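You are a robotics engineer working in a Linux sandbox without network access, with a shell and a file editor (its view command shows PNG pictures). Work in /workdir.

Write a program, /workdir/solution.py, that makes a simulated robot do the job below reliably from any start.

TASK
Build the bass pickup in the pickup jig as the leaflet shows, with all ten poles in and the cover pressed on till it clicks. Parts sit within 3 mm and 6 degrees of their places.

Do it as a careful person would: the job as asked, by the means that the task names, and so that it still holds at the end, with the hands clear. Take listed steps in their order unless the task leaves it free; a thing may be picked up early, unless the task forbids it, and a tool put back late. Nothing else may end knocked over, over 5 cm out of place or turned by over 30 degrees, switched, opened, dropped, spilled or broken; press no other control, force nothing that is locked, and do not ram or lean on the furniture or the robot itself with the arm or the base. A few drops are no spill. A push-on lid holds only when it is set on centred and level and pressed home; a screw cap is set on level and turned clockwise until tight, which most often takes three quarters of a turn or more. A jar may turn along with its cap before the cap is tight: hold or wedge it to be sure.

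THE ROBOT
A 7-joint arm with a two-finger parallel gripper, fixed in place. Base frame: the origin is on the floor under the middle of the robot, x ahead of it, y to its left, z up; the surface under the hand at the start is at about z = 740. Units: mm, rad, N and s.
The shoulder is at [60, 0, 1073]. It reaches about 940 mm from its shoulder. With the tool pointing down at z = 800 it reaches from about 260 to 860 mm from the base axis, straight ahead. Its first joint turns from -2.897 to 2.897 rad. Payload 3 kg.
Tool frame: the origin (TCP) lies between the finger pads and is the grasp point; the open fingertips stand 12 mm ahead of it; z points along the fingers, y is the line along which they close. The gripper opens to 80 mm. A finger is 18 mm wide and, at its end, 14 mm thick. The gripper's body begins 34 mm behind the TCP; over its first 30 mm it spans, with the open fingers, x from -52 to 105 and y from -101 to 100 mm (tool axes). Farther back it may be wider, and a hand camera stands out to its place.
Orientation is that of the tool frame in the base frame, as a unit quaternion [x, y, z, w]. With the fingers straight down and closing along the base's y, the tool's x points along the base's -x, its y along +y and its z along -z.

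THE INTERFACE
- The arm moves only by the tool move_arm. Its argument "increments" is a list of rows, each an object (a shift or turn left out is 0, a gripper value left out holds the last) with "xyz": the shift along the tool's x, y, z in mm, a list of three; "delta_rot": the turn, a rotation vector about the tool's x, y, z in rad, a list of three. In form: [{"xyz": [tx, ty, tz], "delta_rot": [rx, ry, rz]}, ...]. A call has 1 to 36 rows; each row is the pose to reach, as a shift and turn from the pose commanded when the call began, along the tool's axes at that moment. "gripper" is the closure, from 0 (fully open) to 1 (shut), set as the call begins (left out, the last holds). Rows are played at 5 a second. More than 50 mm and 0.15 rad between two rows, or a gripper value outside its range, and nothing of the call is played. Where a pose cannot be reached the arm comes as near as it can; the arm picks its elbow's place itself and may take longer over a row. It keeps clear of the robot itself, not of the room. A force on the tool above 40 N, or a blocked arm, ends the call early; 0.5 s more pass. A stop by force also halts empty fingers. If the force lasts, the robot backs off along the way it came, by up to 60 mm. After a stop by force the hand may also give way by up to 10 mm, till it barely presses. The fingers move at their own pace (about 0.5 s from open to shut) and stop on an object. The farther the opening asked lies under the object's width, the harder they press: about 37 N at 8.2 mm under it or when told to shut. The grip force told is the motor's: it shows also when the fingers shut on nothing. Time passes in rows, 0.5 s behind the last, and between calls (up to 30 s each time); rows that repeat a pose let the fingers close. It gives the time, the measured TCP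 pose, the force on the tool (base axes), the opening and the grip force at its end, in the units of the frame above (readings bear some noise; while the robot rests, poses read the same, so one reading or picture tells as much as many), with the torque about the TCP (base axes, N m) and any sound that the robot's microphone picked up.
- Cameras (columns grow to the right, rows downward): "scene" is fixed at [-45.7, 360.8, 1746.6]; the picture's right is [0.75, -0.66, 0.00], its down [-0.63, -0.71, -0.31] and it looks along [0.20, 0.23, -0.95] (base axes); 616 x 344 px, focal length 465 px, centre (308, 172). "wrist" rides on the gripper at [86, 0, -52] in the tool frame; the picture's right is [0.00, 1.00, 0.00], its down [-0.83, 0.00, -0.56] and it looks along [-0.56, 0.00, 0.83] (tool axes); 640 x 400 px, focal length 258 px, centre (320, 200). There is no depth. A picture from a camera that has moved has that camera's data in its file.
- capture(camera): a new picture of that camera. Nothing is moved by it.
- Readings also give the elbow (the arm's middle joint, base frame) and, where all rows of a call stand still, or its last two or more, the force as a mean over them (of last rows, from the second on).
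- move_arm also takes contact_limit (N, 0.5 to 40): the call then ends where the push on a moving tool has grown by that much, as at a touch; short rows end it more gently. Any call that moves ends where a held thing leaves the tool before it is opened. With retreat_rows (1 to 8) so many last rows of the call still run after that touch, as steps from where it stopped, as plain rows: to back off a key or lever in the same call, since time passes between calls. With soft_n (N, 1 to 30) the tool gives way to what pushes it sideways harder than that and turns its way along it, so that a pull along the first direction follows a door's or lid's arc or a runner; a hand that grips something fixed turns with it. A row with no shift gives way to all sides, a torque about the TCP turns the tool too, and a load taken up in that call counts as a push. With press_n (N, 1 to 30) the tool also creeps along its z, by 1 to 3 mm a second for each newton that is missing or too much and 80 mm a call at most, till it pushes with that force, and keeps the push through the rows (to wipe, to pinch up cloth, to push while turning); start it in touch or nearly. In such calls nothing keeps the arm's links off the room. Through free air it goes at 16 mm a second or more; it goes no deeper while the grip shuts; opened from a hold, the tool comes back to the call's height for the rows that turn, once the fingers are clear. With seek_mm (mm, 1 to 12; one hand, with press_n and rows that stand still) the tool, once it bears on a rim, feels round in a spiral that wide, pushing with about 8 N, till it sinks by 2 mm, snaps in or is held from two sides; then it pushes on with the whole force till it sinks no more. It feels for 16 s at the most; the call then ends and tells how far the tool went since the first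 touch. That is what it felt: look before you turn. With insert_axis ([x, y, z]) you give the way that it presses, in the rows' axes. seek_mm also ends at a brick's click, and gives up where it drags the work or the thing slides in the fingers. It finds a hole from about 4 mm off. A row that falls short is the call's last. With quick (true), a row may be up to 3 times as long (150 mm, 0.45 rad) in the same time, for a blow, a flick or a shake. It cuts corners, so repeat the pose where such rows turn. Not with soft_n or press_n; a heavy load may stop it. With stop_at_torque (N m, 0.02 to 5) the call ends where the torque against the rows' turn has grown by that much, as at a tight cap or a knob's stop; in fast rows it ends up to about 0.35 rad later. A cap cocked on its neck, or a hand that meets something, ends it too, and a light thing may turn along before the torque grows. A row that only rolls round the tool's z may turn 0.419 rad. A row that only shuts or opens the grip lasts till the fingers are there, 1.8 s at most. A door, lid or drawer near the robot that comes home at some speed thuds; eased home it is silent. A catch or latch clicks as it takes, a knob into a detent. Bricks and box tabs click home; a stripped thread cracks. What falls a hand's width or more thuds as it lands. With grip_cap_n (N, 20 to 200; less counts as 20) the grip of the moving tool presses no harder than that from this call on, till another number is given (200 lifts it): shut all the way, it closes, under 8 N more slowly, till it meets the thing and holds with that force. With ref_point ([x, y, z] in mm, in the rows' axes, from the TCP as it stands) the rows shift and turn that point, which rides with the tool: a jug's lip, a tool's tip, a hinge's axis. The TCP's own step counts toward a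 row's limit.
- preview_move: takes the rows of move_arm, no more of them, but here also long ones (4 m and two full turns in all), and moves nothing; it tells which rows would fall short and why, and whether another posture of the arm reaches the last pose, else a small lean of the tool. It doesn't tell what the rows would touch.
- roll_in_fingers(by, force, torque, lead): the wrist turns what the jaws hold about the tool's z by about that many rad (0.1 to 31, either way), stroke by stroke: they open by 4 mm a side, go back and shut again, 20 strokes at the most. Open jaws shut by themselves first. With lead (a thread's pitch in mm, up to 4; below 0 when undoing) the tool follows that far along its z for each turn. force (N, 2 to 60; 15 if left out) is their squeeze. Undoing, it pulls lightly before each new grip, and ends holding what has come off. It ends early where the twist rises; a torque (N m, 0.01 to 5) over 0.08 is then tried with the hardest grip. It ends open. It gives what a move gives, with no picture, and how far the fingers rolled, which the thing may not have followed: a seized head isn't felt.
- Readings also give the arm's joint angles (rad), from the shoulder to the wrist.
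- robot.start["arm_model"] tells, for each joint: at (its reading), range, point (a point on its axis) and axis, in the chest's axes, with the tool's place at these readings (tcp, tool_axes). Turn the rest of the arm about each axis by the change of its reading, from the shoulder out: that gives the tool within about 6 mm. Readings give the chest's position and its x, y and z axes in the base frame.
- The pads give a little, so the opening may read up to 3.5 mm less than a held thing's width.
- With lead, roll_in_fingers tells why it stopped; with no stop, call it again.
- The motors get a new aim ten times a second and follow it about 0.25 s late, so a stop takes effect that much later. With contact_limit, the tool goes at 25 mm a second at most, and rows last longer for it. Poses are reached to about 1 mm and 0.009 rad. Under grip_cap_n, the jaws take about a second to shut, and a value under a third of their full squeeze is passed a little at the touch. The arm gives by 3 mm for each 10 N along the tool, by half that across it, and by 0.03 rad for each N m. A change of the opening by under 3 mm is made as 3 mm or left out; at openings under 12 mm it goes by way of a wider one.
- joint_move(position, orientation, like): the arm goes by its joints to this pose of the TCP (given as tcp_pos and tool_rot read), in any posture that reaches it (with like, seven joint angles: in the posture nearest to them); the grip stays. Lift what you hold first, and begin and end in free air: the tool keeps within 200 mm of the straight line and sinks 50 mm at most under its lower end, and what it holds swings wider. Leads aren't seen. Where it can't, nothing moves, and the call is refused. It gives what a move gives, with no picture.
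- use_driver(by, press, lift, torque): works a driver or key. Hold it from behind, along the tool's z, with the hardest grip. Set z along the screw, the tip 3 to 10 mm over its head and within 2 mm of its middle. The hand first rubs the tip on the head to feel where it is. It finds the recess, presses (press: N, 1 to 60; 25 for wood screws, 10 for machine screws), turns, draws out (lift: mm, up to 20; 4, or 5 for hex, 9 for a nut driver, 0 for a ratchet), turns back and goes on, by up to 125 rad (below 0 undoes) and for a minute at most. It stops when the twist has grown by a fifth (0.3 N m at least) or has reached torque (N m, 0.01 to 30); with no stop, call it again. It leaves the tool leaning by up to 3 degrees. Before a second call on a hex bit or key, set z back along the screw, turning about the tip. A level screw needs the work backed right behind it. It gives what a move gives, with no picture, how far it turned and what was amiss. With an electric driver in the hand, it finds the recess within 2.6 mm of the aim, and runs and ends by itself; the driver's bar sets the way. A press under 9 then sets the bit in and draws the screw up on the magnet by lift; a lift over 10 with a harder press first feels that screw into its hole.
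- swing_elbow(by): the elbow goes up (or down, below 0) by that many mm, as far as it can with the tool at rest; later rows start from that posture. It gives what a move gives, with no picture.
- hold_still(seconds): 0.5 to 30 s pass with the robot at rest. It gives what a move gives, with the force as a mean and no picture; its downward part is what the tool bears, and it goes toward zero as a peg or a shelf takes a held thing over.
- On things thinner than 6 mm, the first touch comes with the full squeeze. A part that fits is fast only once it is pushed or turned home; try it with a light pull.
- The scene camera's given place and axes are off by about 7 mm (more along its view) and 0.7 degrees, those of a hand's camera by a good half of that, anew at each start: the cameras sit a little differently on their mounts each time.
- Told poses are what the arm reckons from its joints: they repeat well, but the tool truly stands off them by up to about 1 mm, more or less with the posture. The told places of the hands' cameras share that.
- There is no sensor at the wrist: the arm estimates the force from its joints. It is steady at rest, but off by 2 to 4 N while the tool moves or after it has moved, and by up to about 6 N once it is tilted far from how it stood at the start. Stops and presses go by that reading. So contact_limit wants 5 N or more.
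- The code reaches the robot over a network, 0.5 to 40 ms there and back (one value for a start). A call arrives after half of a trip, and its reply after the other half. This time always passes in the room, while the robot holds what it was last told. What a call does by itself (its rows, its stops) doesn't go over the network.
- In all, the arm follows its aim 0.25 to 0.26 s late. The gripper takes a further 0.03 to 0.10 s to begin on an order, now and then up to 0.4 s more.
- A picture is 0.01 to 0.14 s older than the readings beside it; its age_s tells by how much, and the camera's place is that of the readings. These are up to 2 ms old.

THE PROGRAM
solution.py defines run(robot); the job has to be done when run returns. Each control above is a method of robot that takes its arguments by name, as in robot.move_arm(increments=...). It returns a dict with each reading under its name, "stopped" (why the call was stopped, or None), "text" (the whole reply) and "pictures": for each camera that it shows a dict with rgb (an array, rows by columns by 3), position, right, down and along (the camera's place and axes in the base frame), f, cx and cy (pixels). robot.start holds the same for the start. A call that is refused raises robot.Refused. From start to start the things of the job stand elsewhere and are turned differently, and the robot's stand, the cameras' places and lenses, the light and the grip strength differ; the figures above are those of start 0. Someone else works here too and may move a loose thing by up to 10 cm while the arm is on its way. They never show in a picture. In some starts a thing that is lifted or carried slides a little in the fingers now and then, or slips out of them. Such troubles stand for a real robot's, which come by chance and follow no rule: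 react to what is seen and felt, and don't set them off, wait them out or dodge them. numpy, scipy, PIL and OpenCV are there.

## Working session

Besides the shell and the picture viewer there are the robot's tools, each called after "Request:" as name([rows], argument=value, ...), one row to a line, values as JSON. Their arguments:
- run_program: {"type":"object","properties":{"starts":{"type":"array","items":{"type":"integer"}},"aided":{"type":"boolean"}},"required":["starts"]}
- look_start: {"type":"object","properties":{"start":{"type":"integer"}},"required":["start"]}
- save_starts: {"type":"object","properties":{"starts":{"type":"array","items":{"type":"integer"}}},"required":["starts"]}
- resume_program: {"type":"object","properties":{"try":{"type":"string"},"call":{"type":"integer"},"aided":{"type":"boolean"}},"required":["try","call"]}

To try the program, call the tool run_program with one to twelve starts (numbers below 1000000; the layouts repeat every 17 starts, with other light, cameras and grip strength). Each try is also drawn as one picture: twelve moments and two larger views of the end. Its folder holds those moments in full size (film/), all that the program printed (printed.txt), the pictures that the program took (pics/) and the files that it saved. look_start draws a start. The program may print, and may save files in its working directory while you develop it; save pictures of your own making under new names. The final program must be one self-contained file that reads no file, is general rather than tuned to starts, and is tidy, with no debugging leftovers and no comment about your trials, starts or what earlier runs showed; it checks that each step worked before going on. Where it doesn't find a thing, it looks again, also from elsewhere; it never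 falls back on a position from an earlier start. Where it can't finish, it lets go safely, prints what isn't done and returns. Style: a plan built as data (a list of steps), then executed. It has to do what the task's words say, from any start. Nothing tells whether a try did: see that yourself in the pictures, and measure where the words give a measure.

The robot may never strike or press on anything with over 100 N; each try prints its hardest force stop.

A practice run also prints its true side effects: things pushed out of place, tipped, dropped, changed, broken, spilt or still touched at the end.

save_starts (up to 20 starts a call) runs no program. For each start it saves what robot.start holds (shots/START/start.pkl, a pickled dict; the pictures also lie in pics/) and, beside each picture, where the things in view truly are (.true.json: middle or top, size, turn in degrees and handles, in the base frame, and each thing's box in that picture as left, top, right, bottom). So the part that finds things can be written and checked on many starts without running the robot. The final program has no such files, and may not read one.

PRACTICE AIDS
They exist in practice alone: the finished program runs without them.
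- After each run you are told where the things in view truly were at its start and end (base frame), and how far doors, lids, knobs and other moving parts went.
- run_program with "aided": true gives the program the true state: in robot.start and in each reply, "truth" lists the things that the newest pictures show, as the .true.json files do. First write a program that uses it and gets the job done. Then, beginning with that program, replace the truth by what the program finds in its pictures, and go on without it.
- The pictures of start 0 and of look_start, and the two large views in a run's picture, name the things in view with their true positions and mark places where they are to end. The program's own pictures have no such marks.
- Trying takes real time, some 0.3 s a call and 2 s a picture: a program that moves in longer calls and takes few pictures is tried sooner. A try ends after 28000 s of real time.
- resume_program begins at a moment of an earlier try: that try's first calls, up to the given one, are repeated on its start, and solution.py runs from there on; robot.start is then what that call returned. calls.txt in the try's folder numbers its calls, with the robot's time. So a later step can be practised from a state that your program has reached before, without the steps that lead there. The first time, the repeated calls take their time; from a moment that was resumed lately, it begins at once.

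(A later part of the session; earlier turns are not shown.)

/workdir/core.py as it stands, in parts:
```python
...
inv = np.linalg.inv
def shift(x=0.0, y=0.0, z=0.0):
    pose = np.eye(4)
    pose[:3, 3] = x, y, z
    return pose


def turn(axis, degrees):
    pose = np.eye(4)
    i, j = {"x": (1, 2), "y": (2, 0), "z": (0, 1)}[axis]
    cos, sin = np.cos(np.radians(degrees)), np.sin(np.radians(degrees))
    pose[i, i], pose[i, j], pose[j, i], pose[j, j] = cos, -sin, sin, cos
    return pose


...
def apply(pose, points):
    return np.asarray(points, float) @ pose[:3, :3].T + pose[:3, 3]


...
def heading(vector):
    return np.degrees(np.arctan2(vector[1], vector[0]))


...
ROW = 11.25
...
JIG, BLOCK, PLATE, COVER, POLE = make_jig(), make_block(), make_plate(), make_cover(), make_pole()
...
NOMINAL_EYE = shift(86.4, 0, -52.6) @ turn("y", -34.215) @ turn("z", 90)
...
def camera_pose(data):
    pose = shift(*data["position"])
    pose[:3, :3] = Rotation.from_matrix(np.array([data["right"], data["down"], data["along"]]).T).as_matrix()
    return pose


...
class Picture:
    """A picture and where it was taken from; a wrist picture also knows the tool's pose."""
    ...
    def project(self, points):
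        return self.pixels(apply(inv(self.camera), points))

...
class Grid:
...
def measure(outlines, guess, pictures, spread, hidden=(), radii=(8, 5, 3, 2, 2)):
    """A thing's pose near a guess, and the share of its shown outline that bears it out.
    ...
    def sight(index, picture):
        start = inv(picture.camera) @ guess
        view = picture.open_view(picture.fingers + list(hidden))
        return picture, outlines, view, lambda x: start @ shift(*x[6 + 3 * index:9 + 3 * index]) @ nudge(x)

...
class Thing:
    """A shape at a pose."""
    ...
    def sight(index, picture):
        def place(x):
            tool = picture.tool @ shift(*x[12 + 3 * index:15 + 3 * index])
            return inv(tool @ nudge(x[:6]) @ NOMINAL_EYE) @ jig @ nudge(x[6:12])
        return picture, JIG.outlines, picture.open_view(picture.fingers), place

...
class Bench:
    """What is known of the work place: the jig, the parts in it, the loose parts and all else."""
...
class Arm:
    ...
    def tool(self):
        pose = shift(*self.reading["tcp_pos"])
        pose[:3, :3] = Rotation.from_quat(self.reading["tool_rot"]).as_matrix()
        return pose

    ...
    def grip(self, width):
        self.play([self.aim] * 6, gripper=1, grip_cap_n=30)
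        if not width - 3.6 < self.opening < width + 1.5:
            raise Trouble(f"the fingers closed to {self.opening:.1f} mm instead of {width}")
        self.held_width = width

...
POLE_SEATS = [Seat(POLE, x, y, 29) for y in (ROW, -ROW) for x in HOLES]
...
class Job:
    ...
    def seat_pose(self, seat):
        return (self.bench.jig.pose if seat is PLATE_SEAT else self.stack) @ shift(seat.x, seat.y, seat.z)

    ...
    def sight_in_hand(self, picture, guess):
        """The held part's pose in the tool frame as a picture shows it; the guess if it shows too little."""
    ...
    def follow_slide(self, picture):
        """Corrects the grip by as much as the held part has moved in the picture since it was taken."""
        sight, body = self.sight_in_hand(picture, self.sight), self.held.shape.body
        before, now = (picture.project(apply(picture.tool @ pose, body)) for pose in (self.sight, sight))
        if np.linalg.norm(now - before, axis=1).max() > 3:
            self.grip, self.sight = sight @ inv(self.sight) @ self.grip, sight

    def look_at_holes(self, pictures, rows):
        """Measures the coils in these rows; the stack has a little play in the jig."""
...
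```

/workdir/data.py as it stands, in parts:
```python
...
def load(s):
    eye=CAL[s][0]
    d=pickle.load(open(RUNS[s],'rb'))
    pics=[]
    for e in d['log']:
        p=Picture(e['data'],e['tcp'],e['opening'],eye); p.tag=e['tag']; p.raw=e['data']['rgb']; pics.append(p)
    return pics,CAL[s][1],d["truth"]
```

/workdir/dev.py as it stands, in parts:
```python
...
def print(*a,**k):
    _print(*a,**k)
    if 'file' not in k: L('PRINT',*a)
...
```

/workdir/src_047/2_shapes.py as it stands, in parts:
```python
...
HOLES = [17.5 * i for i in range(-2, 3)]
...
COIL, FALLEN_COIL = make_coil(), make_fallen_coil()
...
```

View /workdir/tmp/b.png

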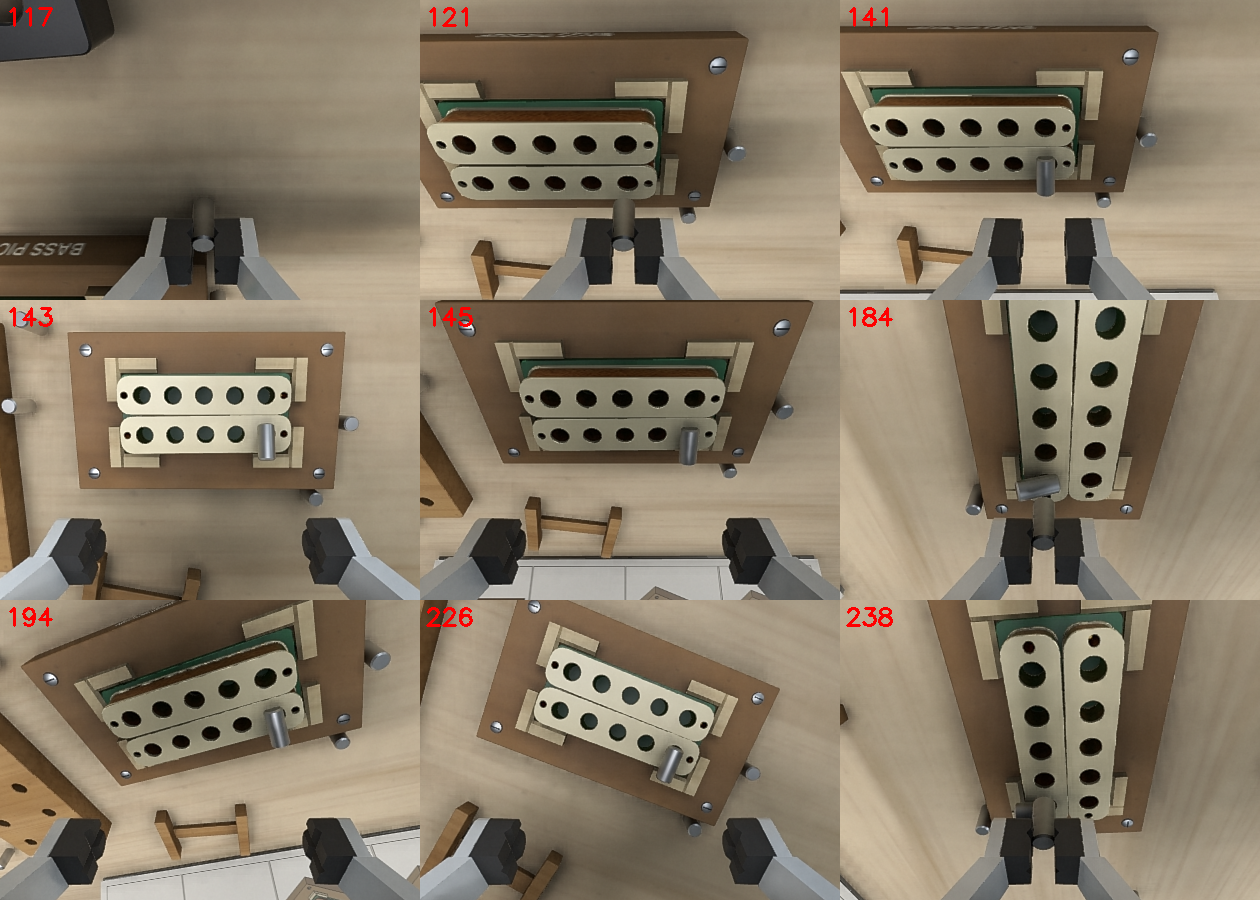

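```bash
cd /workdir && ./build.sh dev.py && cat src/4_bench.py | sed -n 95,227p
```

```text
    """What is known of the work place: the jig, the parts in it, the loose parts and all else."""

    CLUTTER_HEIGHT, LEAFLET_HEIGHT, LEAFLET_LEAN = 36, 280, np.radians(28)
    PARTS = {BLOCK: 1, PLATE: 1, COIL: 2, FALLEN_COIL: 2, COVER: 1, POLE: 10}

    def __init__(self, jig):
        self.jig, self.level, self.back = Thing(JIG, jig), jig[2, 3], heading(jig[:, 1])
        self.fixed = [self.jig] + [Thing(STOP, jig @ shift(45.2 * i, 20.7 * j)) for i, j in CORNERS]
        self.built, self.loose, self.rest, self.no_poles, self.maybe_poles = {}, [], [], [], []
        self.grid = self.wood = self.off_clutter = self.leaflet_foot = None

    @property
    def things(self):
        return self.fixed + self.rest + list(self.built.values()) + self.loose

    def every(self, shape):
        return [thing for thing in self.things if thing.shape.name == shape.name]

    def parts(self, shape):
        return [thing for thing in self.every(shape) if thing in self.loose]

    def missing(self, shape):
        return self.PARTS[shape] - len(self.every(shape))

    def survey(self, pictures, half_x, half_y):
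        """Finds all that lies loose within a rectangle about the jig."""
        self.grid = Grid(self.jig.pose, half_x, half_y, 1)
        coarse = Grid(self.jig.pose, half_x, half_y, 2.5)
        self.wood = np.median(coarse.mosaic(pictures, 0), axis=(0, 1))
        self.loose = []
        for shape in (BLOCK, PLATE, COIL, FALLEN_COIL, COVER):
            self.find_parts(shape, pictures, coarse)
        for plate in self.parts(PLATE):
            if not self.rest and abs(plate.pose[2, 3] - self.level - RAIL.height) < 3:
                foot = shift(*plate.pose[:2, 3], self.level) @ turn("z", heading(plate.pose[:, 0]))
                self.rest = [Thing(RAIL, foot @ shift(-36)), Thing(RAIL, foot @ shift(36)), Thing(TIE, foot)]
        self.find_poles(pictures)
        self.map_clutter(pictures)

    def find_parts(self, shape, pictures, grid):
        """Looks for the missing parts of a shape: level on the bench or the rest, then askew on other things.

        A match may be off by a hole along a coil, or by the width of the block's dark sides.
        """
        level, askew = ((5, 5, 0, 0, 0, 5), [0]), ((5, 5, 3, 4, 3, 5), [0, -12, 12])
        heights = [(RAIL.height, level)] * (shape is PLATE) + [(0, level)]
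        heights += [(z, askew) for z in (16, 7, 25, 34) if shape is not BLOCK]
        xs, ys = {COIL: (HOLES[1:-1], [0]), BLOCK: ((-12, 0, 12), (-12, 0, 12))}.get(shape, ([0], [0]))
        for z, (spread, slopes) in heights:
            if not self.missing(shape):
                return
            guesses = [guess @ nudge([x, y, shape.height, roll, pitch, 0]) @ shift(z=-shape.height)
                       for _, guess in match(shape, pictures, grid, 3 * self.PARTS[shape], z)
                       for x, y, roll, pitch in product(xs, ys, slopes, slopes)]
            found = [measure(shape.outlines, guess, pictures, spread, radii=(9, 6, 4, 3, 3)) for guess in guesses]
            for pose, share in sorted(found, key=by_share, reverse=True):
                middle = apply(pose, [0, 0, shape.height / 2])
                taken = any(thing.distance(middle) < 0 for thing in [self.jig] + self.every(shape))
                sure = share > 0.75 if shape is FALLEN_COIL else share > 0.65 and self.has_colour(shape, pose, pictures)
                if sure and self.missing(shape) and not taken:
                    self.loose.append(Thing(shape, levelled(pose) if tilt(pose) < 3 else pose))

    def has_colour(self, shape, pose, pictures):
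        """Whether the top that is seen at a pose has the shape's colour rather than another part's."""
        seen = np.median(Grid(pose, 26, 9, 2).mosaic(pictures, shape.height), axis=(0, 1)) - self.wood

        def difference(other):
            colour = tones(170 * np.array(other.paint[0][1])) - tones([170] * 3)
            return np.linalg.norm((seen - colour) * [1, 0.6, 0.6])

        return shape is BLOCK or shape is min((PLATE, COIL, COVER), key=difference)

    def find_poles(self, pictures):
        """Looks for the missing poles on the bench and on top of the jig, the block and the coils.

        The jig's screws and the poles that are in look like standing ones. Only clear finds on the
        bench count at once; the others want a closer look.
        """
        bases = [thing for thing in self.things if thing.shape in (JIG, BLOCK, COIL)]
        discs = [self.jig.pose @ shift(74 * i, 39 * j) for i, j in CORNERS] + [pole.pose for pole in self.every(POLE)]
        glossy = self.parts(PLATE) + self.parts(COVER)
        spots, self.maybe_poles = [], []
        for base in [None] + bases:
            grid = Grid(levelled(base.pose), 100, 65, 1) if base else self.grid
            z = base.shape.height if base else 0
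            for score, pose in spot_poles(pictures, grid, z, self.wood, self.things, glossy):
                under = [thing for thing in bases if thing.distance(np.r_[pose[:2, 3], thing.pose[2, 3] + 1]) < 0.5]
                if max(under, key=lambda thing: thing.body[:, 2].max(), default=None) is base:
                    if lying(pose) or min(gap(pose, other) for other in discs) > 5:
                        spots.append((score - 0.05 * sum(gap(pose, other) < 10 for other in self.no_poles), pose, base))
        for score, pose, base in sorted(spots, key=lambda spot: -spot[0]):
            if score > 0.45 and not base and all(gap(pose, other) > 10 for other in self.no_poles):
                if self.lacks_pole(pose):
                    self.loose.append(Thing(POLE, pose))
            elif score > 0.18:
                self.maybe_poles.append(Thing(POLE, pose))

    def lacks_pole(self, pose):
        """Whether a pole is still missing that could be at a pose."""
        return self.missing(POLE) > 0 and all(gap(pose, pole.pose) > 8.5 for pole in self.parts(POLE))

    def map_clutter(self, pictures):
        """Maps what is neither bare bench nor a known thing, and the foot of the leaning leaflets."""
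        bodies = [thing.body for thing in self.things]
        layer = self.grid.mosaic(pictures, 0)
        paper = ((greyness(layer, self.wood) > 0.3) & (layer[..., 0] > self.wood[0] - 0.5)).astype(np.uint8)
        paper = cv2.morphologyEx(paper, cv2.MORPH_OPEN, np.ones((9, 61), np.uint8))
        paper[self.grid.footprint(bodies, 15) > 0] = 0
        paper[self.grid.ys < 100] = 0
        foot = np.where(paper.any(axis=0), self.grid.ys[paper.argmax(axis=0)], 1000)
        self.leaflet_foot = cv2.erode(foot[None], np.ones((1, 61), np.uint8))[0]
        layer = self.grid.mosaic(pictures, 8, bodies)
        odd = np.linalg.norm(cv2.GaussianBlur(layer - self.wood, (0, 0), 1.2) * [0.25, 1, 1], axis=2) > 0.3
        odd &= (self.grid.footprint(bodies, 4) == 0) & (self.grid.ys[:, None] < self.leaflet_foot - 8)
        odd = cv2.dilate(cv2.morphologyEx(odd.astype(np.uint8), cv2.MORPH_OPEN, disc(1)), disc(3))
        self.off_clutter = cv2.distanceTransform(1 - odd, cv2.DIST_L2, 5)

    def clearance(self, points, without=()):
        """How near the points come to anything but the bench top itself."""
        middle = points.mean(axis=0)
        reach = np.linalg.norm(points - middle, axis=1).max() + 30
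        distances = [thing.distance(points) for thing in self.things if thing not in without
                     and np.linalg.norm(thing.pose[:3, 3] - middle) < reach + sum(thing.shape.half)]
        if self.grid is not None:
            cells, height = self.grid.cells(points), points[:, 2] - self.level
            column, row = np.clip(cells.round().astype(int), 0, np.array(self.off_clutter.shape[::-1]) - 1).T
            behind = cells[:, 1] + self.grid.ys[0] - self.leaflet_foot[column]
            off_leaflet = height * np.sin(self.LEAFLET_LEAN) - behind * np.cos(self.LEAFLET_LEAN)
            distances.append(np.maximum(off_leaflet, height - self.LEAFLET_HEIGHT))
            distances.append(np.hypot(self.off_clutter[row, column], np.maximum(height - self.CLUTTER_HEIGHT, 0)))
        return np.min(distances, initial=30.0)
```

Request:
run_program(starts=[196], aided=true)

```text
start 196: the program ran to its end; ended at 481 s after 293 calls; force stops 0; side effects: none; picture: runs/060_start196/film.png
truly, at the start (base frame, mm): green baseplate middle [151.0, 750.0, 758.0], turned -11.0 degrees; wound bass coil middle [-41.0, 543.0, 747.0], turned 84.0 degrees; wound bass coil middle [-206.0, 624.0, 747.0], turned -58.0 degrees; pole piece middle [388.0, 614.0, 750.0], turned -89.0 degrees; pole piece middle [9.0, 611.0, 750.0], turned -53.0 degrees; pole piece middle [28.0, 661.0, 750.0], turned -127.0 degrees; pole piece middle [191.0, 502.0, 750.0], turned -146.0 degrees; pole piece middle [371.0, 524.0, 750.0], turned 147.0 degrees; pole piece middle [16.0, 534.0, 750.0], turned -82.0 degrees; pole piece middle [210.0, 549.0, 750.0], turned 45.0 degrees; black bass cover middle [93.0, 444.0, 749.0], turned 4.0 degrees
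truly, at the end (base frame, mm): green baseplate middle [100.0, 605.0, 760.0], turned 0.0 degrees; wound bass coil middle [100.0, 616.0, 766.0], turned 0.0 degrees; wound bass coil middle [100.0, 594.0, 766.0], turned 0.0 degrees; pole piece middle [101.0, 594.0, 769.0], turned -31.0 degrees; pole piece middle [83.0, 594.0, 769.0], turned -49.0 degrees; pole piece middle [135.0, 594.0, 769.0], turned -49.0 degrees; pole piece middle [118.0, 594.0, 769.0], turned -128.0 degrees; pole piece middle [118.0, 616.0, 769.0], turned -146.0 degrees; pole piece middle [65.0, 594.0, 769.0], turned 108.0 degrees; pole piece middle [82.0, 616.0, 769.0], turned 163.0 degrees; pole piece middle [135.0, 616.0, 769.0], turned 6.0 degrees; pole piece middle [65.0, 617.0, 769.0], turned -80.0 degrees; pole piece middle [100.0, 616.0, 769.0], turned 45.0 degrees; black bass cover middle [100.0, 605.0, 768.0], turned 1.0 degrees; baseplate rest middle [151.0, 750.0, 747.0], turned -11.0 degrees; drilled pole block middle [280.0, 630.0, 749.0], turned 0.0 degrees
The pickup is built and its cover has clicked.
```

```bash
cd /workdir && W=200 ./lg.sh 060_start196 "STEP put in pole 1 " 50; cat src/3_vision.py | sed -n 1,60p
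```

```text
[188.4] STEP put in pole 1 [1.2 0.6 0.3 2. -0.3 0.5 0.1]
[188.4] choose take the pole: cost 0.0 [14.9 532.6 764.9] yaw90 p0.0 r0.0 open 20 
[193.6] look_again pic31 share 0.86 [-1.27 -0.18 -0. ] at [15.1 533.9 750.1] tilt 0
[197.8] lower -> short 0.0 [0.11 0.47 -0.12] at [14.6 533.8 765. ] yaw90 p-0.2 r0.0 Fz 1.6
[199.7] grip: [14.6 533.8 765. ] yaw90 p-0.2 r0.0 w8.1 F[0.5 0.8 1.6] []
[199.7] sight_in_hand pic32 share 0.72 [0.01 0. -0.19] rot [0.2 0. 0. ] at [14.6 533.9 750.3]
[201.0] choose fit the pole: cost 0.4 [65.2 616.9 784. ] yaw90 p0.0 r0.0 open 15 
[203.5] sight_in_hand pic33 share 0.89 [-0. 0.03 0.32] rot [0.2 -0.1 0. ] at [65. 616.6 797.8]
[203.5] follow_slide grip [-0.15 0. 14.92] truth-est (tool) [-0.38 -0.96 -0.11]
[203.5] look_at_holes pic33 share 0.75 [-0.62 0.15 -0. ] rot [0. 0. -0.1] at [99.3 605.7 740.1]
[203.5] lined up [64.3 616.7 784. ] yaw90 p0.0 r0.0 drop 3.0 grip [-0.15 0. 14.92]
[206.7] lower -> short 0.0 [-0.51 -0.23 0.1 ] at [64.5 617.2 788.4] yaw90 p-0.1 r0.1 Fz 0.2
[209.3] STEP put in pole 2 [1.3 0.6 0.3 2. -0.3 0.6 0.2]
[209.3] choose take the pole: cost 0.7 [222.5 600.8 764.9] yaw180 p0.0 r0.0 open 20 
[215.0] look_again pic35 share 0.71 [0.34 0.43 0. ] at [222.8 600.4 750.1] tilt 0
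[219.2] lower -> short 0.0 [-0.25 0.4 -0.12] at [222.6 600. 765. ] yaw180 p-0.1 r0.0 Fz 0.0
[221.5] grip: [223.1 600.3 765. ] yaw180 p-0.1 r0.0 w8.5 F[1.8 1. -0.1] []
[221.5] sight_in_hand pic36 share 0.51 [-0. 0.04 -0.36] rot [0.1 0.3 -0. ] at [222.8 600.3 750.4]
[221.5] sight_in_hand pic36 share 0.16 [-0.03 0. -1.99] rot [0. -0.1 -0. ] at [222.8 600.3 750.1]
[221.5] sight_in_hand pic36 share 0.20 [0.03 0.01 0.97] rot [-0. -0.1 -0. ] at [222.9 600.3 745.1]
[221.5] sight_in_hand pic36 share 0.22 [0.04 -0.02 0.73] rot [0. -0.1 -0. ] at [222.9 600.3 743.4]
[222.8] choose fit the pole: cost 0.4 [82.1 616.9 784. ] yaw180 p0.0 r0.0 open 16 
[225.8] sight_in_hand pic37 share 0.54 [-0.02 -0. -0.2 ] rot [0. 0.2 -0. ] at [81.7 617.1 798.7]
[225.8] sight_in_hand pic37 share 0.56 [-0.05 0. -2.18] rot [-0. 0.1 -0. ] at [81.6 617.1 798.7]
[225.8] sight_in_hand pic37 share 0.23 [0.03 -0. 1.06]  at [81.7 617.1 793.4]
[225.8] sight_in_hand pic37 share 0.28 [0.01 0.05 0.41]  at [81.7 617. 792.1]
[225.8] follow_slide grip [-0.28 0. 14.91] truth-est (tool) [0.32 0.06 0.48]
[225.8] look_at_holes pic37 share 0.97 [0.06 -0.62 0. ] rot [0. 0. -0.1] at [99.5 605.7 740.1]
[225.8] lined up [82.3 616.9 784. ] yaw180 p0.0 r0.0 drop 3.0 grip [-0.28 0. 14.91]
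[229.0] lower -> short 0.0 [-0.07 -0.17 0.3 ] at [82.2 617.1 788.2] yaw180 p0.1 r-0.0 Fz 0.0
[231.8] STEP put in pole 3 [0.9 0.7 0.6 1.9 -0.6 0.7 -1.2]
[231.8] choose take the pole: cost 0.0 [208.8 548.7 764.9] yaw180 p0.0 r0.0 open 20 
[235.9] look_again pic39 share 0.91 [0.74 -0.59 -0. ] at [209.5 549.3 750.1] tilt 0
[240.1] lower -> short 0.0 [-0.03 -0.16 0.08] at [209.5 549.5 764.8] yaw180 p0.1 r0.0 Fz -0.5
[242.2] grip: [209.5 549.6 764.9] yaw180 p0.1 r0.0 w8.5 F[0.7 0.5 -0.5] []
[242.2] sight_in_hand pic40 share 0.94 [-0.04 0.05 -0.31] rot [-0.1 0.5 -0. ] at [209.5 549.6 750.4]
[243.6] choose fit the pole: cost 0.4 [99.4 617. 783.9] yaw180 p0.0 r0.0 open 16 
[246.4] sight_in_hand pic41 share 0.75 [-0.01 -0.03 0.04] rot [0.1 0.1 0. ] at [99.4 616.9 797.9]
[246.4] follow_slide grip [0.07 0. 14.82] truth-est (tool) [0.59 -0.08 -0.41]
[246.4] look_at_holes pic41 share 0.97 [-0.41 -0.31 -0. ] rot [0. 0. -0.] at [99.1 605.4 740.1]
[246.4] lined up [98.9 616.7 783.9] yaw180 p0.0 r0.0 drop 3.0 grip [0.07 0. 14.82]
[249.5] lower -> short 0.0 [0.16 0.18 -0. ] at [99.1 616.5 788.4] yaw180 p-0.1 r0.2 Fz 0.9
[252.3] STEP put in pole 4 [0.9 0.7 0.6 1.9 -0.6 0.7 -1.3]
[252.3] choose take the pole: cost 0.0 [190.1 501.6 764.9] yaw180 p0.0 r0.0 open 20 
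[256.3] look_again pic43 share 0.91 [0.79 -0.54 -0. ] at [190.9 502.2 750.1] tilt 0
[260.4] lower -> short 0.0 [-0.05 -0.31 0.28] at [190.8 502.5 764.6] yaw180 p-0.1 r0.2 Fz 0.5
[262.5] grip: [190.7 502.7 764.8] yaw180 p0.3 r-0.1 w8.1 F[0. -1.2 0.2] []
[262.5] sight_in_hand pic44 share 0.71 [-0. 0.06 -0.64] rot [0. 0. -0.] at [190.9 502.7 750.7]
[263.9] choose fit the pole: cost 0.4 [116.3 616.8 783.8] yaw180 p0.0 r0.0 open 15 
[266.7] sight_in_hand pic45 share 0.71 [-0.02 0.2 -0.12] rot [-0.3 0.2 -0. ] at [116.6 617.2 798.9]
# ---------------------------------------------------------------------------- seeing

def camera_pose(data):
    pose = shift(*data["position"])
    pose[:3, :3] = Rotation.from_matrix(np.array([data["right"], data["down"], data["along"]]).T).as_matrix()
    return pose


def tones(rgb):
    """Lightness, redness and yellowness on a log scale: other light only adds a constant."""
    mix = np.array([[1 / 3, 3, 0], [1 / 3, -3, 3], [1 / 3, 0, -3]], np.float32)
    return np.log(np.asarray(rgb, np.float32) + 10) @ mix


def disc(radius):
    return cv2.getStructuringElement(cv2.MORPH_ELLIPSE, (2 * round(radius) + 1,) * 2)


class Picture:
    """A picture and where it was taken from; a wrist picture also knows the tool's pose."""

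    def __init__(self, data, tcp=None, opening=None, eye=NOMINAL_EYE):
        self.rgb = cv2.GaussianBlur(data["rgb"].astype(np.float32), (0, 0), 0.6)
        self.focal, self.centre = data["f"], np.array([data["cx"], data["cy"]]) - 0.5
        self.tool, self.eye, self.opening, self.fingers = camera_pose(data), np.eye(4), opening, []
        if tcp is not None:
            self.tool, self.eye = self.tool @ inv(NOMINAL_EYE), eye
            self.tool[:3, 3] = tcp
            self.fingers = [apply(self.tool, part) for piece in FINGER for part in on_both_fingers(piece, opening)]

    @property
    def camera(self):
        return self.tool @ self.eye

    def pixels(self, in_camera):
        return in_camera[..., :2] / np.maximum(in_camera[..., 2:], 1) * self.focal + self.centre

    def project(self, points):
        return self.pixels(apply(inv(self.camera), points))

    def open_view(self, bodies=()):
        """A mask of the pixels that are neither at the border nor hidden by fingers or these bodies."""
        mask = np.zeros(self.rgb.shape[:2], np.uint8)
        mask[1:-1, 1:-1] = 1
        for body in bodies:
            corners = np.clip(self.project(body), -4000, 4000).round().astype(np.int32)
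            cv2.fillConvexPoly(mask, cv2.convexHull(corners), 0)
        return cv2.erode(mask, np.ones((5, 5), np.uint8))

    def sample(self, image, pixels):
        pixels = np.clip(pixels, -9, 9000).astype(np.float32)
        return cv2.remap(image, pixels[..., 0], pixels[..., 1], cv2.INTER_LINEAR)

    def detail(self, points, bodies=()):
        """Pixels per square mm of a level surface at these points; 0 where they don't show."""
        shown = self.sample(self.open_view(self.fingers + list(bodies)), self.project(points))
        ray = self.camera[:3, 3] - points
        return (shown * ray[..., 2] * self.focal ** 2 / np.linalg.norm(ray, axis=2) ** 3).astype(np.float32)
```

```bash
cd /workdir && cat > tmp/probe.py <<'E'
import numpy as np
def run(robot):
    r=robot.start
    print({k:v for k,v in r.items() if k in('stopped','tcp_pos','tool_rot','ft_force','grip_width')})
    c=robot.capture(camera='wrist')
    for t in c.get('truth') or []:
        if 'centre' in t and np.linalg.norm(np.array(t['centre'])-r['tcp_pos'])<70: print({k:v for k,v in t.items() if k!='box'})
E
cp tmp/probe.py solution.py; python3 - <<'E'
import cv2, numpy as np, glob, json
for run,rng in (('058_start196',(112,142)),):
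    calls=[int(l.split()[0]) for l in open(f'runs/{run}/calls.txt') if 'capture' in l]
    m=dict(zip(calls,sorted(glob.glob(f'runs/{run}/pics/*.png'))[2:]))
    for n in calls:
        if rng[0]<=n<=rng[1]: print(n,m[n],json.load(open(m[n].replace('.png','.json'))))
E
```

```text
114 runs/058_start196/pics/139_wrist.png {'position': [15.1, 445.8, 863.0], 'right': [-1.0, -0.0001, -0.0013], 'down': [-0.0007, 0.8279, 0.5609], 'along': [0.0009, 0.5609, -0.8279], 'f': 257.5, 'cx': 320.0, 'cy': 200.0, 'age_s': 0.079}
117 runs/058_start196/pics/143_wrist.png {'position': [15.1, 447.0, 818.0], 'right': [-1.0, -0.0005, -0.0008], 'down': [-0.0009, 0.8278, 0.5609], 'along': [0.0004, 0.5609, -0.8278], 'f': 257.5, 'cx': 320.0, 'cy': 200.0, 'age_s': 0.096}
121 runs/058_start196/pics/147_wrist.png {'position': [64.6, 529.5, 865.9], 'right': [-1.0, 0.0045, -0.0027], 'down': [0.0022, 0.8271, 0.5621], 'along': [0.0047, 0.5621, -0.8271], 'f': 257.5, 'cx': 320.0, 'cy': 200.0, 'age_s': 0.077}
141 runs/058_start196/pics/170_wrist.png {'position': [65.9, 529.6, 877.5], 'right': [-1.0, -0.0034, 0.0001], 'down': [-0.0028, 0.8253, 0.5646], 'along': [-0.002, 0.5646, -0.8254], 'f': 257.5, 'cx': 320.0, 'cy': 200.0, 'age_s': 0.081}
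```

Request:
resume_program(try="058_start196", call=122, aided=true)

```text
start 196: the program ran to its end; ended at 210 s after 1 calls; force stops 0; side effects: bp pole is still touched; picture: runs/061_start196/film.png
truly, at the start (base frame, mm): green baseplate middle [151.0, 750.0, 758.0], turned -11.0 degrees; wound bass coil middle [-41.0, 543.0, 747.0], turned 84.0 degrees; wound bass coil middle [-206.0, 624.0, 747.0], turned -58.0 degrees; pole piece middle [388.0, 614.0, 750.0], turned -89.0 degrees; pole piece middle [9.0, 611.0, 750.0], turned -53.0 degrees; pole piece middle [28.0, 661.0, 750.0], turned -127.0 degrees; pole piece middle [191.0, 502.0, 750.0], turned -146.0 degrees; pole piece middle [371.0, 524.0, 750.0], turned 147.0 degrees; pole piece middle [16.0, 534.0, 750.0], turned -82.0 degrees; pole piece middle [210.0, 549.0, 750.0], turned 45.0 degrees; black bass cover middle [93.0, 444.0, 749.0], turned 4.0 degrees
truly, at the end (base frame, mm): green baseplate middle [100.0, 606.0, 760.0], turned 0.0 degrees; wound bass coil middle [100.0, 617.0, 766.0], turned 0.0 degrees; wound bass coil middle [100.0, 594.0, 766.0], turned 0.0 degrees; pole piece middle [9.0, 611.0, 750.0], turned -53.0 degrees; pole piece middle [28.0, 661.0, 750.0], turned -127.0 degrees; pole piece middle [223.0, 600.0, 750.0], turned 163.0 degrees; pole piece middle [304.0, 745.0, 750.0], turned -19.0 degrees; pole piece middle [65.0, 619.0, 784.0], turned -80.0 degrees; black bass cover middle [93.0, 444.0, 749.0], turned 4.0 degrees; baseplate rest middle [151.0, 750.0, 747.0], turned -11.0 degrees; drilled pole block middle [280.0, 630.0, 749.0], turned 0.0 degrees; bass pickup leaflet middle [102.0, 907.0, 873.0], turned 0.0 degrees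; control pot middle [442.0, 626.0, 757.0], turned -35.0 degrees; control pot middle [504.0, 692.0, 757.0], turned 60.0 degrees; control pot middle [507.0, 560.0, 757.0], turned 20.0 degrees
{'stopped': "stopped in row 11: the force on the tool changed by as much as was asked; the commanded pose now lies on the row's line, as far along as the tool got", 'tcp_pos': [64.5, 619.4, 798.7], 'tool_rot': [0.707, -0.707, 0.001, 0.001], 'ft_force': [0.7, 1.3, 0.9], 'grip_width': 8.5}
{'name': 'green baseplate', 'centre': [100.0, 606.0, 760.0], 'size': [104.0, 50.0, 8.0], 'yaw': 0.0, 'tilt': 0, 'foot_top_z': [756.0, 764.0]}
{'name': 'wound bass coil', 'centre': [100.0, 617.0, 766.0], 'size': [98.0, 22.0, 15.0], 'yaw': 0.0, 'tilt': 0, 'foot_top_z': [759.0, 774.0]}
{'name': 'wound bass coil', 'centre': [100.0, 594.0, 766.0], 'size': [98.0, 22.0, 15.0], 'yaw': 0.0, 'tilt': 0, 'foot_top_z': [759.0, 774.0]}
{'name': 'pole piece', 'centre': [65.0, 619.0, 784.0], 'size': [10.0, 10.0, 20.0], 'yaw': -80.0, 'tilt': 0, 'foot_top_z': [774.0, 794.0]}
```

```bash
cd /workdir && ./build.sh && sed -n 60,217p src/3_vision.py && cat > t29.py <<'E'
import pickle, json, cv2, numpy as np
from core import *
np.set_printoptions(precision=2,suppress=True)
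S=pickle.load(open('runs/060_start196/shots.pkl','rb')); eye=S[33]['eye']
def pic(n,opening):
    f=f'runs/058_start196/pics/{n}_wrist'; d=json.load(open(f+'.json')); d['rgb']=cv2.imread(f+'.png')[...,::-1]
    T=camera_pose(d)@inv(NOMINAL_EYE)
    return Picture(d,T[:3,3],opening,eye)
p0,p1=pic(143,8.5),pic(147,8.5)
print(p0.tool[:3,3],p1.tool[:3,3])
jig=[f for f in S[33]['fits'] if f[0]=='look_at_holes'][0][2]
print(jig[:3,3])
class J(Job):
    def __init__(s): pass
j=J(); j.bench=Bench(shift(99.4,605.1,740.1)@turn('z',heading(jig[:,0]))); j.stack=j.bench.jig.pose
j.held=Thing(POLE,shift(15.1,533.9,750.1)); j.grip=inv(p0.tool)@j.held.pose; j.grip[1,3]=0
print('grip',j.grip[:3,3])
j.sight=j.sight_in_hand(p0,j.grip); print('sight',j.sight[:3,3])
j.follow_slide(p1); print('grip',j.grip[:3,3],'sight',j.sight[:3,3])
j.look_at_holes([p1],[ROW]); print(j.stack[:3,3],heading(j.stack[:,0]), j.seat_pose(POLE_SEATS[0])[:3,3])
E
python3 t29.py
```

```text
class Grid:
    """A level rectangle of cells about a pose, on which pictures are laid out as seen from above."""

    def __init__(self, pose, half_x, half_y, cell):
        self.pose, self.cell = pose, cell
        self.xs, self.ys = np.arange(-half_x, half_x + 0.1, cell), np.arange(-half_y, half_y + 0.1, cell)

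    def points(self, z):
        x, y = np.meshgrid(self.xs, self.ys)
        return apply(self.pose, np.dstack([x, y, np.full(x.shape, z)]))

    def at(self, column, row):
        return self.pose @ shift(self.xs[0] + column * self.cell, self.ys[0] + row * self.cell)

    def lay(self, picture, z, bodies=()):
        """The picture's tones at height z over the grid, and how well it shows each cell."""
        points = self.points(z)
        return tones(picture.sample(picture.rgb, picture.project(points))), picture.detail(points, bodies)

    def cells(self, points):
        return (apply(inv(self.pose), points)[..., :2] - [self.xs[0], self.ys[0]]) / self.cell

    def footprint(self, bodies, margin):
        mask = np.zeros((len(self.ys), len(self.xs)), np.uint8)
        for body in bodies:
            cv2.fillConvexPoly(mask, cv2.convexHull(self.cells(body).round().astype(np.int32)), 1)
        return cv2.dilate(mask, disc(margin / self.cell))

    def mosaic(self, pictures, z, bodies=()):
        layers = [self.lay(picture, z, bodies) for picture in pictures]
        total = sum(weight ** 2 for _, weight in layers)
        image = sum(layer * weight[..., None] ** 2 for layer, weight in layers) / (total[..., None] + 1e-12)
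        if (total > 0).any():
            image[total == 0] = np.median(image[total > 0], axis=0)
        return image


def match(shape, pictures, grid, count=1, z=0.0):
    """The likeliest places on the grid for a shape lying at height z, as (score, pose)."""
    image = grid.mosaic(pictures, z + shape.height)
    half = np.ceil((np.array(shape.half) + 8) / grid.cell).astype(int)
    fine = np.ones((*(8 * half[::-1] + 4), 3), np.float32)
    for line, colour in shape.paint:
        cv2.fillPoly(fine, [((line[:, :2] / grid.cell + half + 0.5) * 4 - 0.5).round().astype(np.int32)], colour)
    template = cv2.resize(tones(fine * 170), tuple(2 * half + 1), interpolation=cv2.INTER_AREA)
    rows, columns = image.shape[:2]
    side = int(np.hypot(rows, columns))
    best, best_yaw = np.full((rows, columns), -1, np.float32), np.zeros((rows, columns))
    grain = np.random.default_rng(0).normal(0, 0.08, (side, side, 3)).astype(np.float32)
    for yaw in range(0, 180, 4):
        warp = cv2.getRotationMatrix2D((columns / 2, rows / 2), yaw, 1)
        warp[:, 2] += (side - columns) / 2, (side - rows) / 2
        turned = cv2.warpAffine(image, warp, (side, side), borderMode=cv2.BORDER_REPLICATE) + grain
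        score = cv2.matchTemplate(turned, template, cv2.TM_CCOEFF_NORMED)
        warp[:, 2] -= half
        score = cv2.warpAffine(score, warp, (columns, rows), flags=cv2.INTER_LINEAR | cv2.WARP_INVERSE_MAP)
        best_yaw[score > best] = yaw
        best = np.maximum(best, score)
    found = []
    for _ in range(count):
        row, column = np.unravel_index(best.argmax(), best.shape)
        found.append((float(best[row, column]), grid.at(column, row) @ shift(z=z) @ turn("z", best_yaw[row, column])))
        cv2.circle(best, (int(column), int(row)), int(1.8 * shape.half[1] / grid.cell), -1, -1)
    return found


Edges = namedtuple("Edges", "points pixels normals found shown")


def trace(picture, outlines, to_camera, view, radius):
    """Looks across each outline, up to radius pixels to both sides, for the edge that it makes."""
    points, normals, contrasts = [], [], []
    for outline in outlines:
        line = outline.points
        pixels = picture.pixels(apply(to_camera, line))
        if outline.solid:
            hull = cv2.convexHull(pixels.astype(np.float32), returnPoints=False)[:, 0]
            line, pixels = line[hull], pixels[hull]
        step = np.roll(pixels, -1, axis=0) - pixels
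        length = np.linalg.norm(step, axis=1) + 1e-9
        ends = np.cumsum(length)
        count = int(np.clip(ends[-1] / 2.5, 8, 200))
        along = (np.arange(count) + 0.5) * ends[-1] / count
        side = np.searchsorted(ends, along)
        rest = ((ends[side] - along) / length[side])[:, None]
        outward = np.sign(cv2.contourArea(pixels.astype(np.float32), True)) * np.array([1, -1])
        points.append(rest * line[side] + (1 - rest) * line[(side + 1) % len(line)])
        normals.append((step / length[:, None])[side, ::-1] * outward)
        contrasts.append(np.tile(outline.contrast or (0, 0, 0), (count, 1)))
    points, normals, contrasts = np.vstack(points), np.vstack(normals), np.vstack(contrasts)
    pixels = picture.pixels(apply(to_camera, points))
    offsets = np.arange(-radius - 1.5, radius + 1.51, 0.5)
    across = pixels[:, None] + offsets[:, None] * normals[:, None]
    tangents = (normals[:, ::-1] * [1, -1])[:, None]
    colours = sum(picture.sample(picture.rgb, across + k * tangents) for k in (-1, 0, 1)) / 3
    steps, offsets = colours[:, :-4] - colours[:, 4:], offsets[2:-2]
    any_edge = np.linalg.norm(steps + 2 * (steps - steps.mean(axis=2, keepdims=True)), axis=2)
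    strength = np.where(contrasts.any(axis=1)[:, None], np.einsum("nkc,nc->nk", steps, contrasts), any_edge)
    before, here, after = strength[:, :-2], strength[:, 1:-1], strength[:, 2:]
    peaks = np.where((here >= before) & (here > after), here, 0) * np.exp(-0.7 * (offsets[1:-1] / radius) ** 2)
    pick = np.arange(len(points)), peaks.argmax(axis=1)
    before, here, after = before[pick], here[pick], after[pick]
    offset = offsets[pick[1] + 1] + 0.25 * (before - after) / np.minimum(before - 2 * here + after, -1e-6)
    shown = picture.sample(view, pixels[None])[0] > 0
    found = shown & (peaks[pick] > 0) & (here > 5 + 0.05 * colours.mean(axis=(1, 2)))
    return Edges(points, pixels + np.where(found, offset, 0)[:, None] * normals, normals, found, shown)


def fit(sights, spread, radii, start=0.0):
    """Finds the changes, each within about its spread, that lay outlines on the pictures' edges.

    A sight is (picture, outlines, view mask, function from the changes to the outlines' pose in the
    camera). Gives the changes and, for each sight, the share and count of shown points that fit.
    """
    spread = np.array(spread, float)
    free = np.flatnonzero(spread)
    change = np.zeros(len(spread)) + start

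    def misses(x):
        return [((picture.pixels(apply(place(x), e.points)) - e.pixels) * e.normals).sum(axis=1)[e.found]
                for (picture, _, _, place), e in zip(sights, edges)]

    for radius in radii:
        edges = [trace(picture, outlines, place(change), view, radius) for picture, outlines, view, place in sights]
        miss = np.concatenate(misses(change))
        slope = np.array([np.concatenate(misses(change + 1e-3 * np.eye(len(spread))[i])) - miss for i in free]).T * 1e3
        step = np.zeros(len(free))
        for scale in (radius, radius / 2, radius / 3, radius / 4, radius / 4):
            weight = 1 / (1 + ((miss + slope @ step) / scale) ** 2) ** 2 / (radius / 2) ** 2
            normal = slope.T @ (slope * weight[:, None]) + np.diag(spread[free] ** -2)
            step = -np.linalg.solve(normal, slope.T @ (weight * miss) + change[free] / spread[free] ** 2)
        change[free] += step
    counts = [(np.sum(np.abs(miss) < 0.6 * radii[-1]), e.shown.sum()) for miss, e in zip(misses(change), edges)]
    return change, [(good / max(shown, 1), shown) for good, shown in counts]


def by_share(measured):
    return measured[1]


def measure(outlines, guess, pictures, spread, hidden=(), radii=(8, 5, 3, 2, 2)):
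    """A thing's pose near a guess, and the share of its shown outline that bears it out.

    Of several pictures the three with the best view count, and each may be a little out of place.
    """
    def sight(index, picture):
        start = inv(picture.camera) @ guess
        view = picture.open_view(picture.fingers + list(hidden))
        return picture, outlines, view, lambda x: start @ shift(*x[6 + 3 * index:9 + 3 * index]) @ nudge(x)

    pictures = sorted(pictures, key=lambda picture: -picture.detail(apply(guess, outlines[-1].points)[None]).sum())[:3]
    slack = [0.7 * (len(pictures) > 1)] * 3 * len(pictures)
    change, quality = fit([sight(*item) for item in enumerate(pictures)], [*spread, *slack], radii)
    shown = sum(count for _, count in quality)
    return guess @ nudge(change), sum(share * count for share, count in quality) / max(shown, 16)


[ 15.1  533.31 765.26] [ 65.13 615.89 813.28]
[ 99.32 605.75 740.08]
grip [-0.61  0.   15.16]
sight [-0.61 -0.03 15.04]
grip [-0.61  0.   15.16] sight [-0.61 -0.03 15.04]
[ 99.26 606.55 740.1 ] 0.1209001149418479 [ 64.23 617.72 769.1 ]
```

```bash
cd /workdir && grep -n "jig \[" runs/060_start196/log.txt; grep -n "look_at_holes" runs/060_start196/log.txt | cut -c1-150; cat >> t29.py <<'E'
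print('--- priors')
for dx in (-0.5,0,0.5):
    for dy in (-1,-0.5,0,0.5,1):
        j.bench=Bench(shift(99.4+dx,605.1+dy,740.1)@turn('z',0.1)); j.stack=j.bench.jig.pose
        outlines = [line._replace(points=line.points + [0, ROW, 19]) for line in COIL.outlines]
        hidden=[apply(p1.tool@j.grip,POLE.body)]
        pose,share=measure(outlines,j.bench.jig.pose,[p1],(1.5,1.5,0,0,0,1),hidden)
        print(dx,dy,pose[:2,3],round(heading(pose[:,0]),2),round(share,2),apply(pose,[HOLES[0],ROW,29])[:2])
im=cv2.resize(cv2.imread('runs/058_start196/pics/147_wrist.png'),None,fx=4,fy=4,interpolation=cv2.INTER_CUBIC)
for line in outlines:
    px=(p1.project(apply(pose,line.points))+0.5)*4-0.5
    cv2.polylines(im,[px.round().astype(np.int32)],True,(0,0,255),1)
cv2.imwrite('tmp/a.png',im[500:1300,400:1680])
E
python3 t29.py | sed -n '/priors/,$p'; grep -n "^COIL\|^HOLES\|^ROW" -A4 src/2_shapes.py | head -30
```

```text
2:[   0.0] STEP find the jig [0.9 0.1 0.  2.  0.  0.9 0. ]
4:[  20.8]   jig [101.64 605.98 743.  ] 90.4444501234443
6:[  43.5]   jig [ 99.47 605.13 740.08] 90.32674024857492
8:[  69.3] STEP lay the baseplate in the jig [ 1.6  0.9  0.4  1.1 -0.2  1.3  0.4]
65:[ 203.5]    look_at_holes pic33 share 0.75 d(tool) [-0.62  0.15 -0.  ] rot [ 0.   0.  -0.1] at [ 99.3 605.7 740.1]
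83:[ 225.8]    look_at_holes pic37 share 0.97 d(tool) [ 0.06 -0.62  0.  ] rot [ 0.   0.  -0.1] at [ 99.5 605.7 740.1]
95:[ 246.4]    look_at_holes pic41 share 0.97 d(tool) [-0.41 -0.31 -0.  ] rot [ 0.  0. -0.] at [ 99.1 605.4 740.1]
107:[ 266.7]    look_at_holes pic45 share 0.92 d(tool) [-0.71 -0.56 -0.  ] rot [ 0.   0.  -0.1] at [ 98.8 605.7 740.1]
124:[ 293.4]    look_at_holes pic49 share 0.94 d(tool) [-1.87 -0.24  0.27] rot [ 0.   0.  -0.2] at [ 98.2 606.5 740.1]
136:[ 315.6]    look_at_holes pic53 share 0.94 d(tool) [-0.99  0.32 -0.  ] rot [0.  0.  0.8] at [ 99.  606.1 740.1]
148:[ 338.3]    look_at_holes pic57 share 0.97 d(tool) [-1.04 -0.07 -0.01] rot [0.  0.  0.4] at [ 98.7 605.8 740.1]
163:[ 361.4]    look_at_holes pic61 share 0.98 d(tool) [-1.03 -0.23  0.14] rot [0.  0.  0.5] at [ 98.8 606.  740.1]
178:[ 383.8]    look_at_holes pic65 share 0.94 d(tool) [-0.05  0.44 -0.  ] rot [0.  0.  0.3] at [ 99.  605.2 740.1]
193:[ 406.0]    look_at_holes pic69 share 0.92 d(tool) [-1.06 -0.51 -0.  ] rot [0.  0.  0.4] at [ 98.4 605.6 740.1]
197:[ 418.9]    look_at_holes pic71 share 0.90 d(tool) [-0.65  0.97 -0.3 ] rot [0.  0.  0.1] at [ 98.5 605.8 740.1]
--- priors
-0.5 -1 [ 99.24 606.53] 0.12 0.93 [ 64.22 617.7 ]
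-0.5 -0.5 [ 99.24 606.53] 0.11 0.93 [ 64.22 617.72]
-0.5 0 [ 99.24 606.55] 0.1 0.94 [ 64.22 617.73]
-0.5 0.5 [ 99.24 606.56] 0.1 0.94 [ 64.22 617.74]
-0.5 1 [ 99.25 606.56] 0.1 0.95 [ 64.23 617.76]
0 -1 [ 99.25 606.53] 0.12 0.93 [ 64.22 617.7 ]
0 -0.5 [ 99.25 606.54] 0.11 0.94 [ 64.23 617.72]
0 0 [ 99.25 606.55] 0.1 0.94 [ 64.23 617.74]
0 0.5 [ 99.25 606.56] 0.1 0.95 [ 64.23 617.75]
0 1 [ 99.26 606.57] 0.1 0.95 [ 64.24 617.76]
0.5 -1 [ 99.25 606.53] 0.12 0.94 [ 64.23 617.71]
0.5 -0.5 [ 99.26 606.54] 0.11 0.95 [ 64.23 617.73]
0.5 0 [ 99.26 606.55] 0.11 0.95 [ 64.24 617.74]
0.5 0.5 [ 99.26 606.56] 0.1 0.94 [ 64.24 617.75]
0.5 1 [ 99.26 606.57] 0.09 0.95 [ 64.25 617.77]
26:HOLES = [17.5 * i for i in range(-2, 3)]
27:ROW = 11.25
28-CORNERS = list(product((-1, 1), repeat=2))
29-
30-
31-def displacement(shape, a, b):
--
107:COIL, FALLEN_COIL = make_coil(), make_fallen_coil()
108-STOP = make_bar("jig stop", 15.5, 13, 21)
109-RAIL, TIE = make_bar("baseplate rest's rail", 5, 34, 14), make_bar("baseplate rest's tie", 31, 8, 4)
110-
111-# The hand in the tool frame: convex pieces that hide the view, and points that must stay clear.
```

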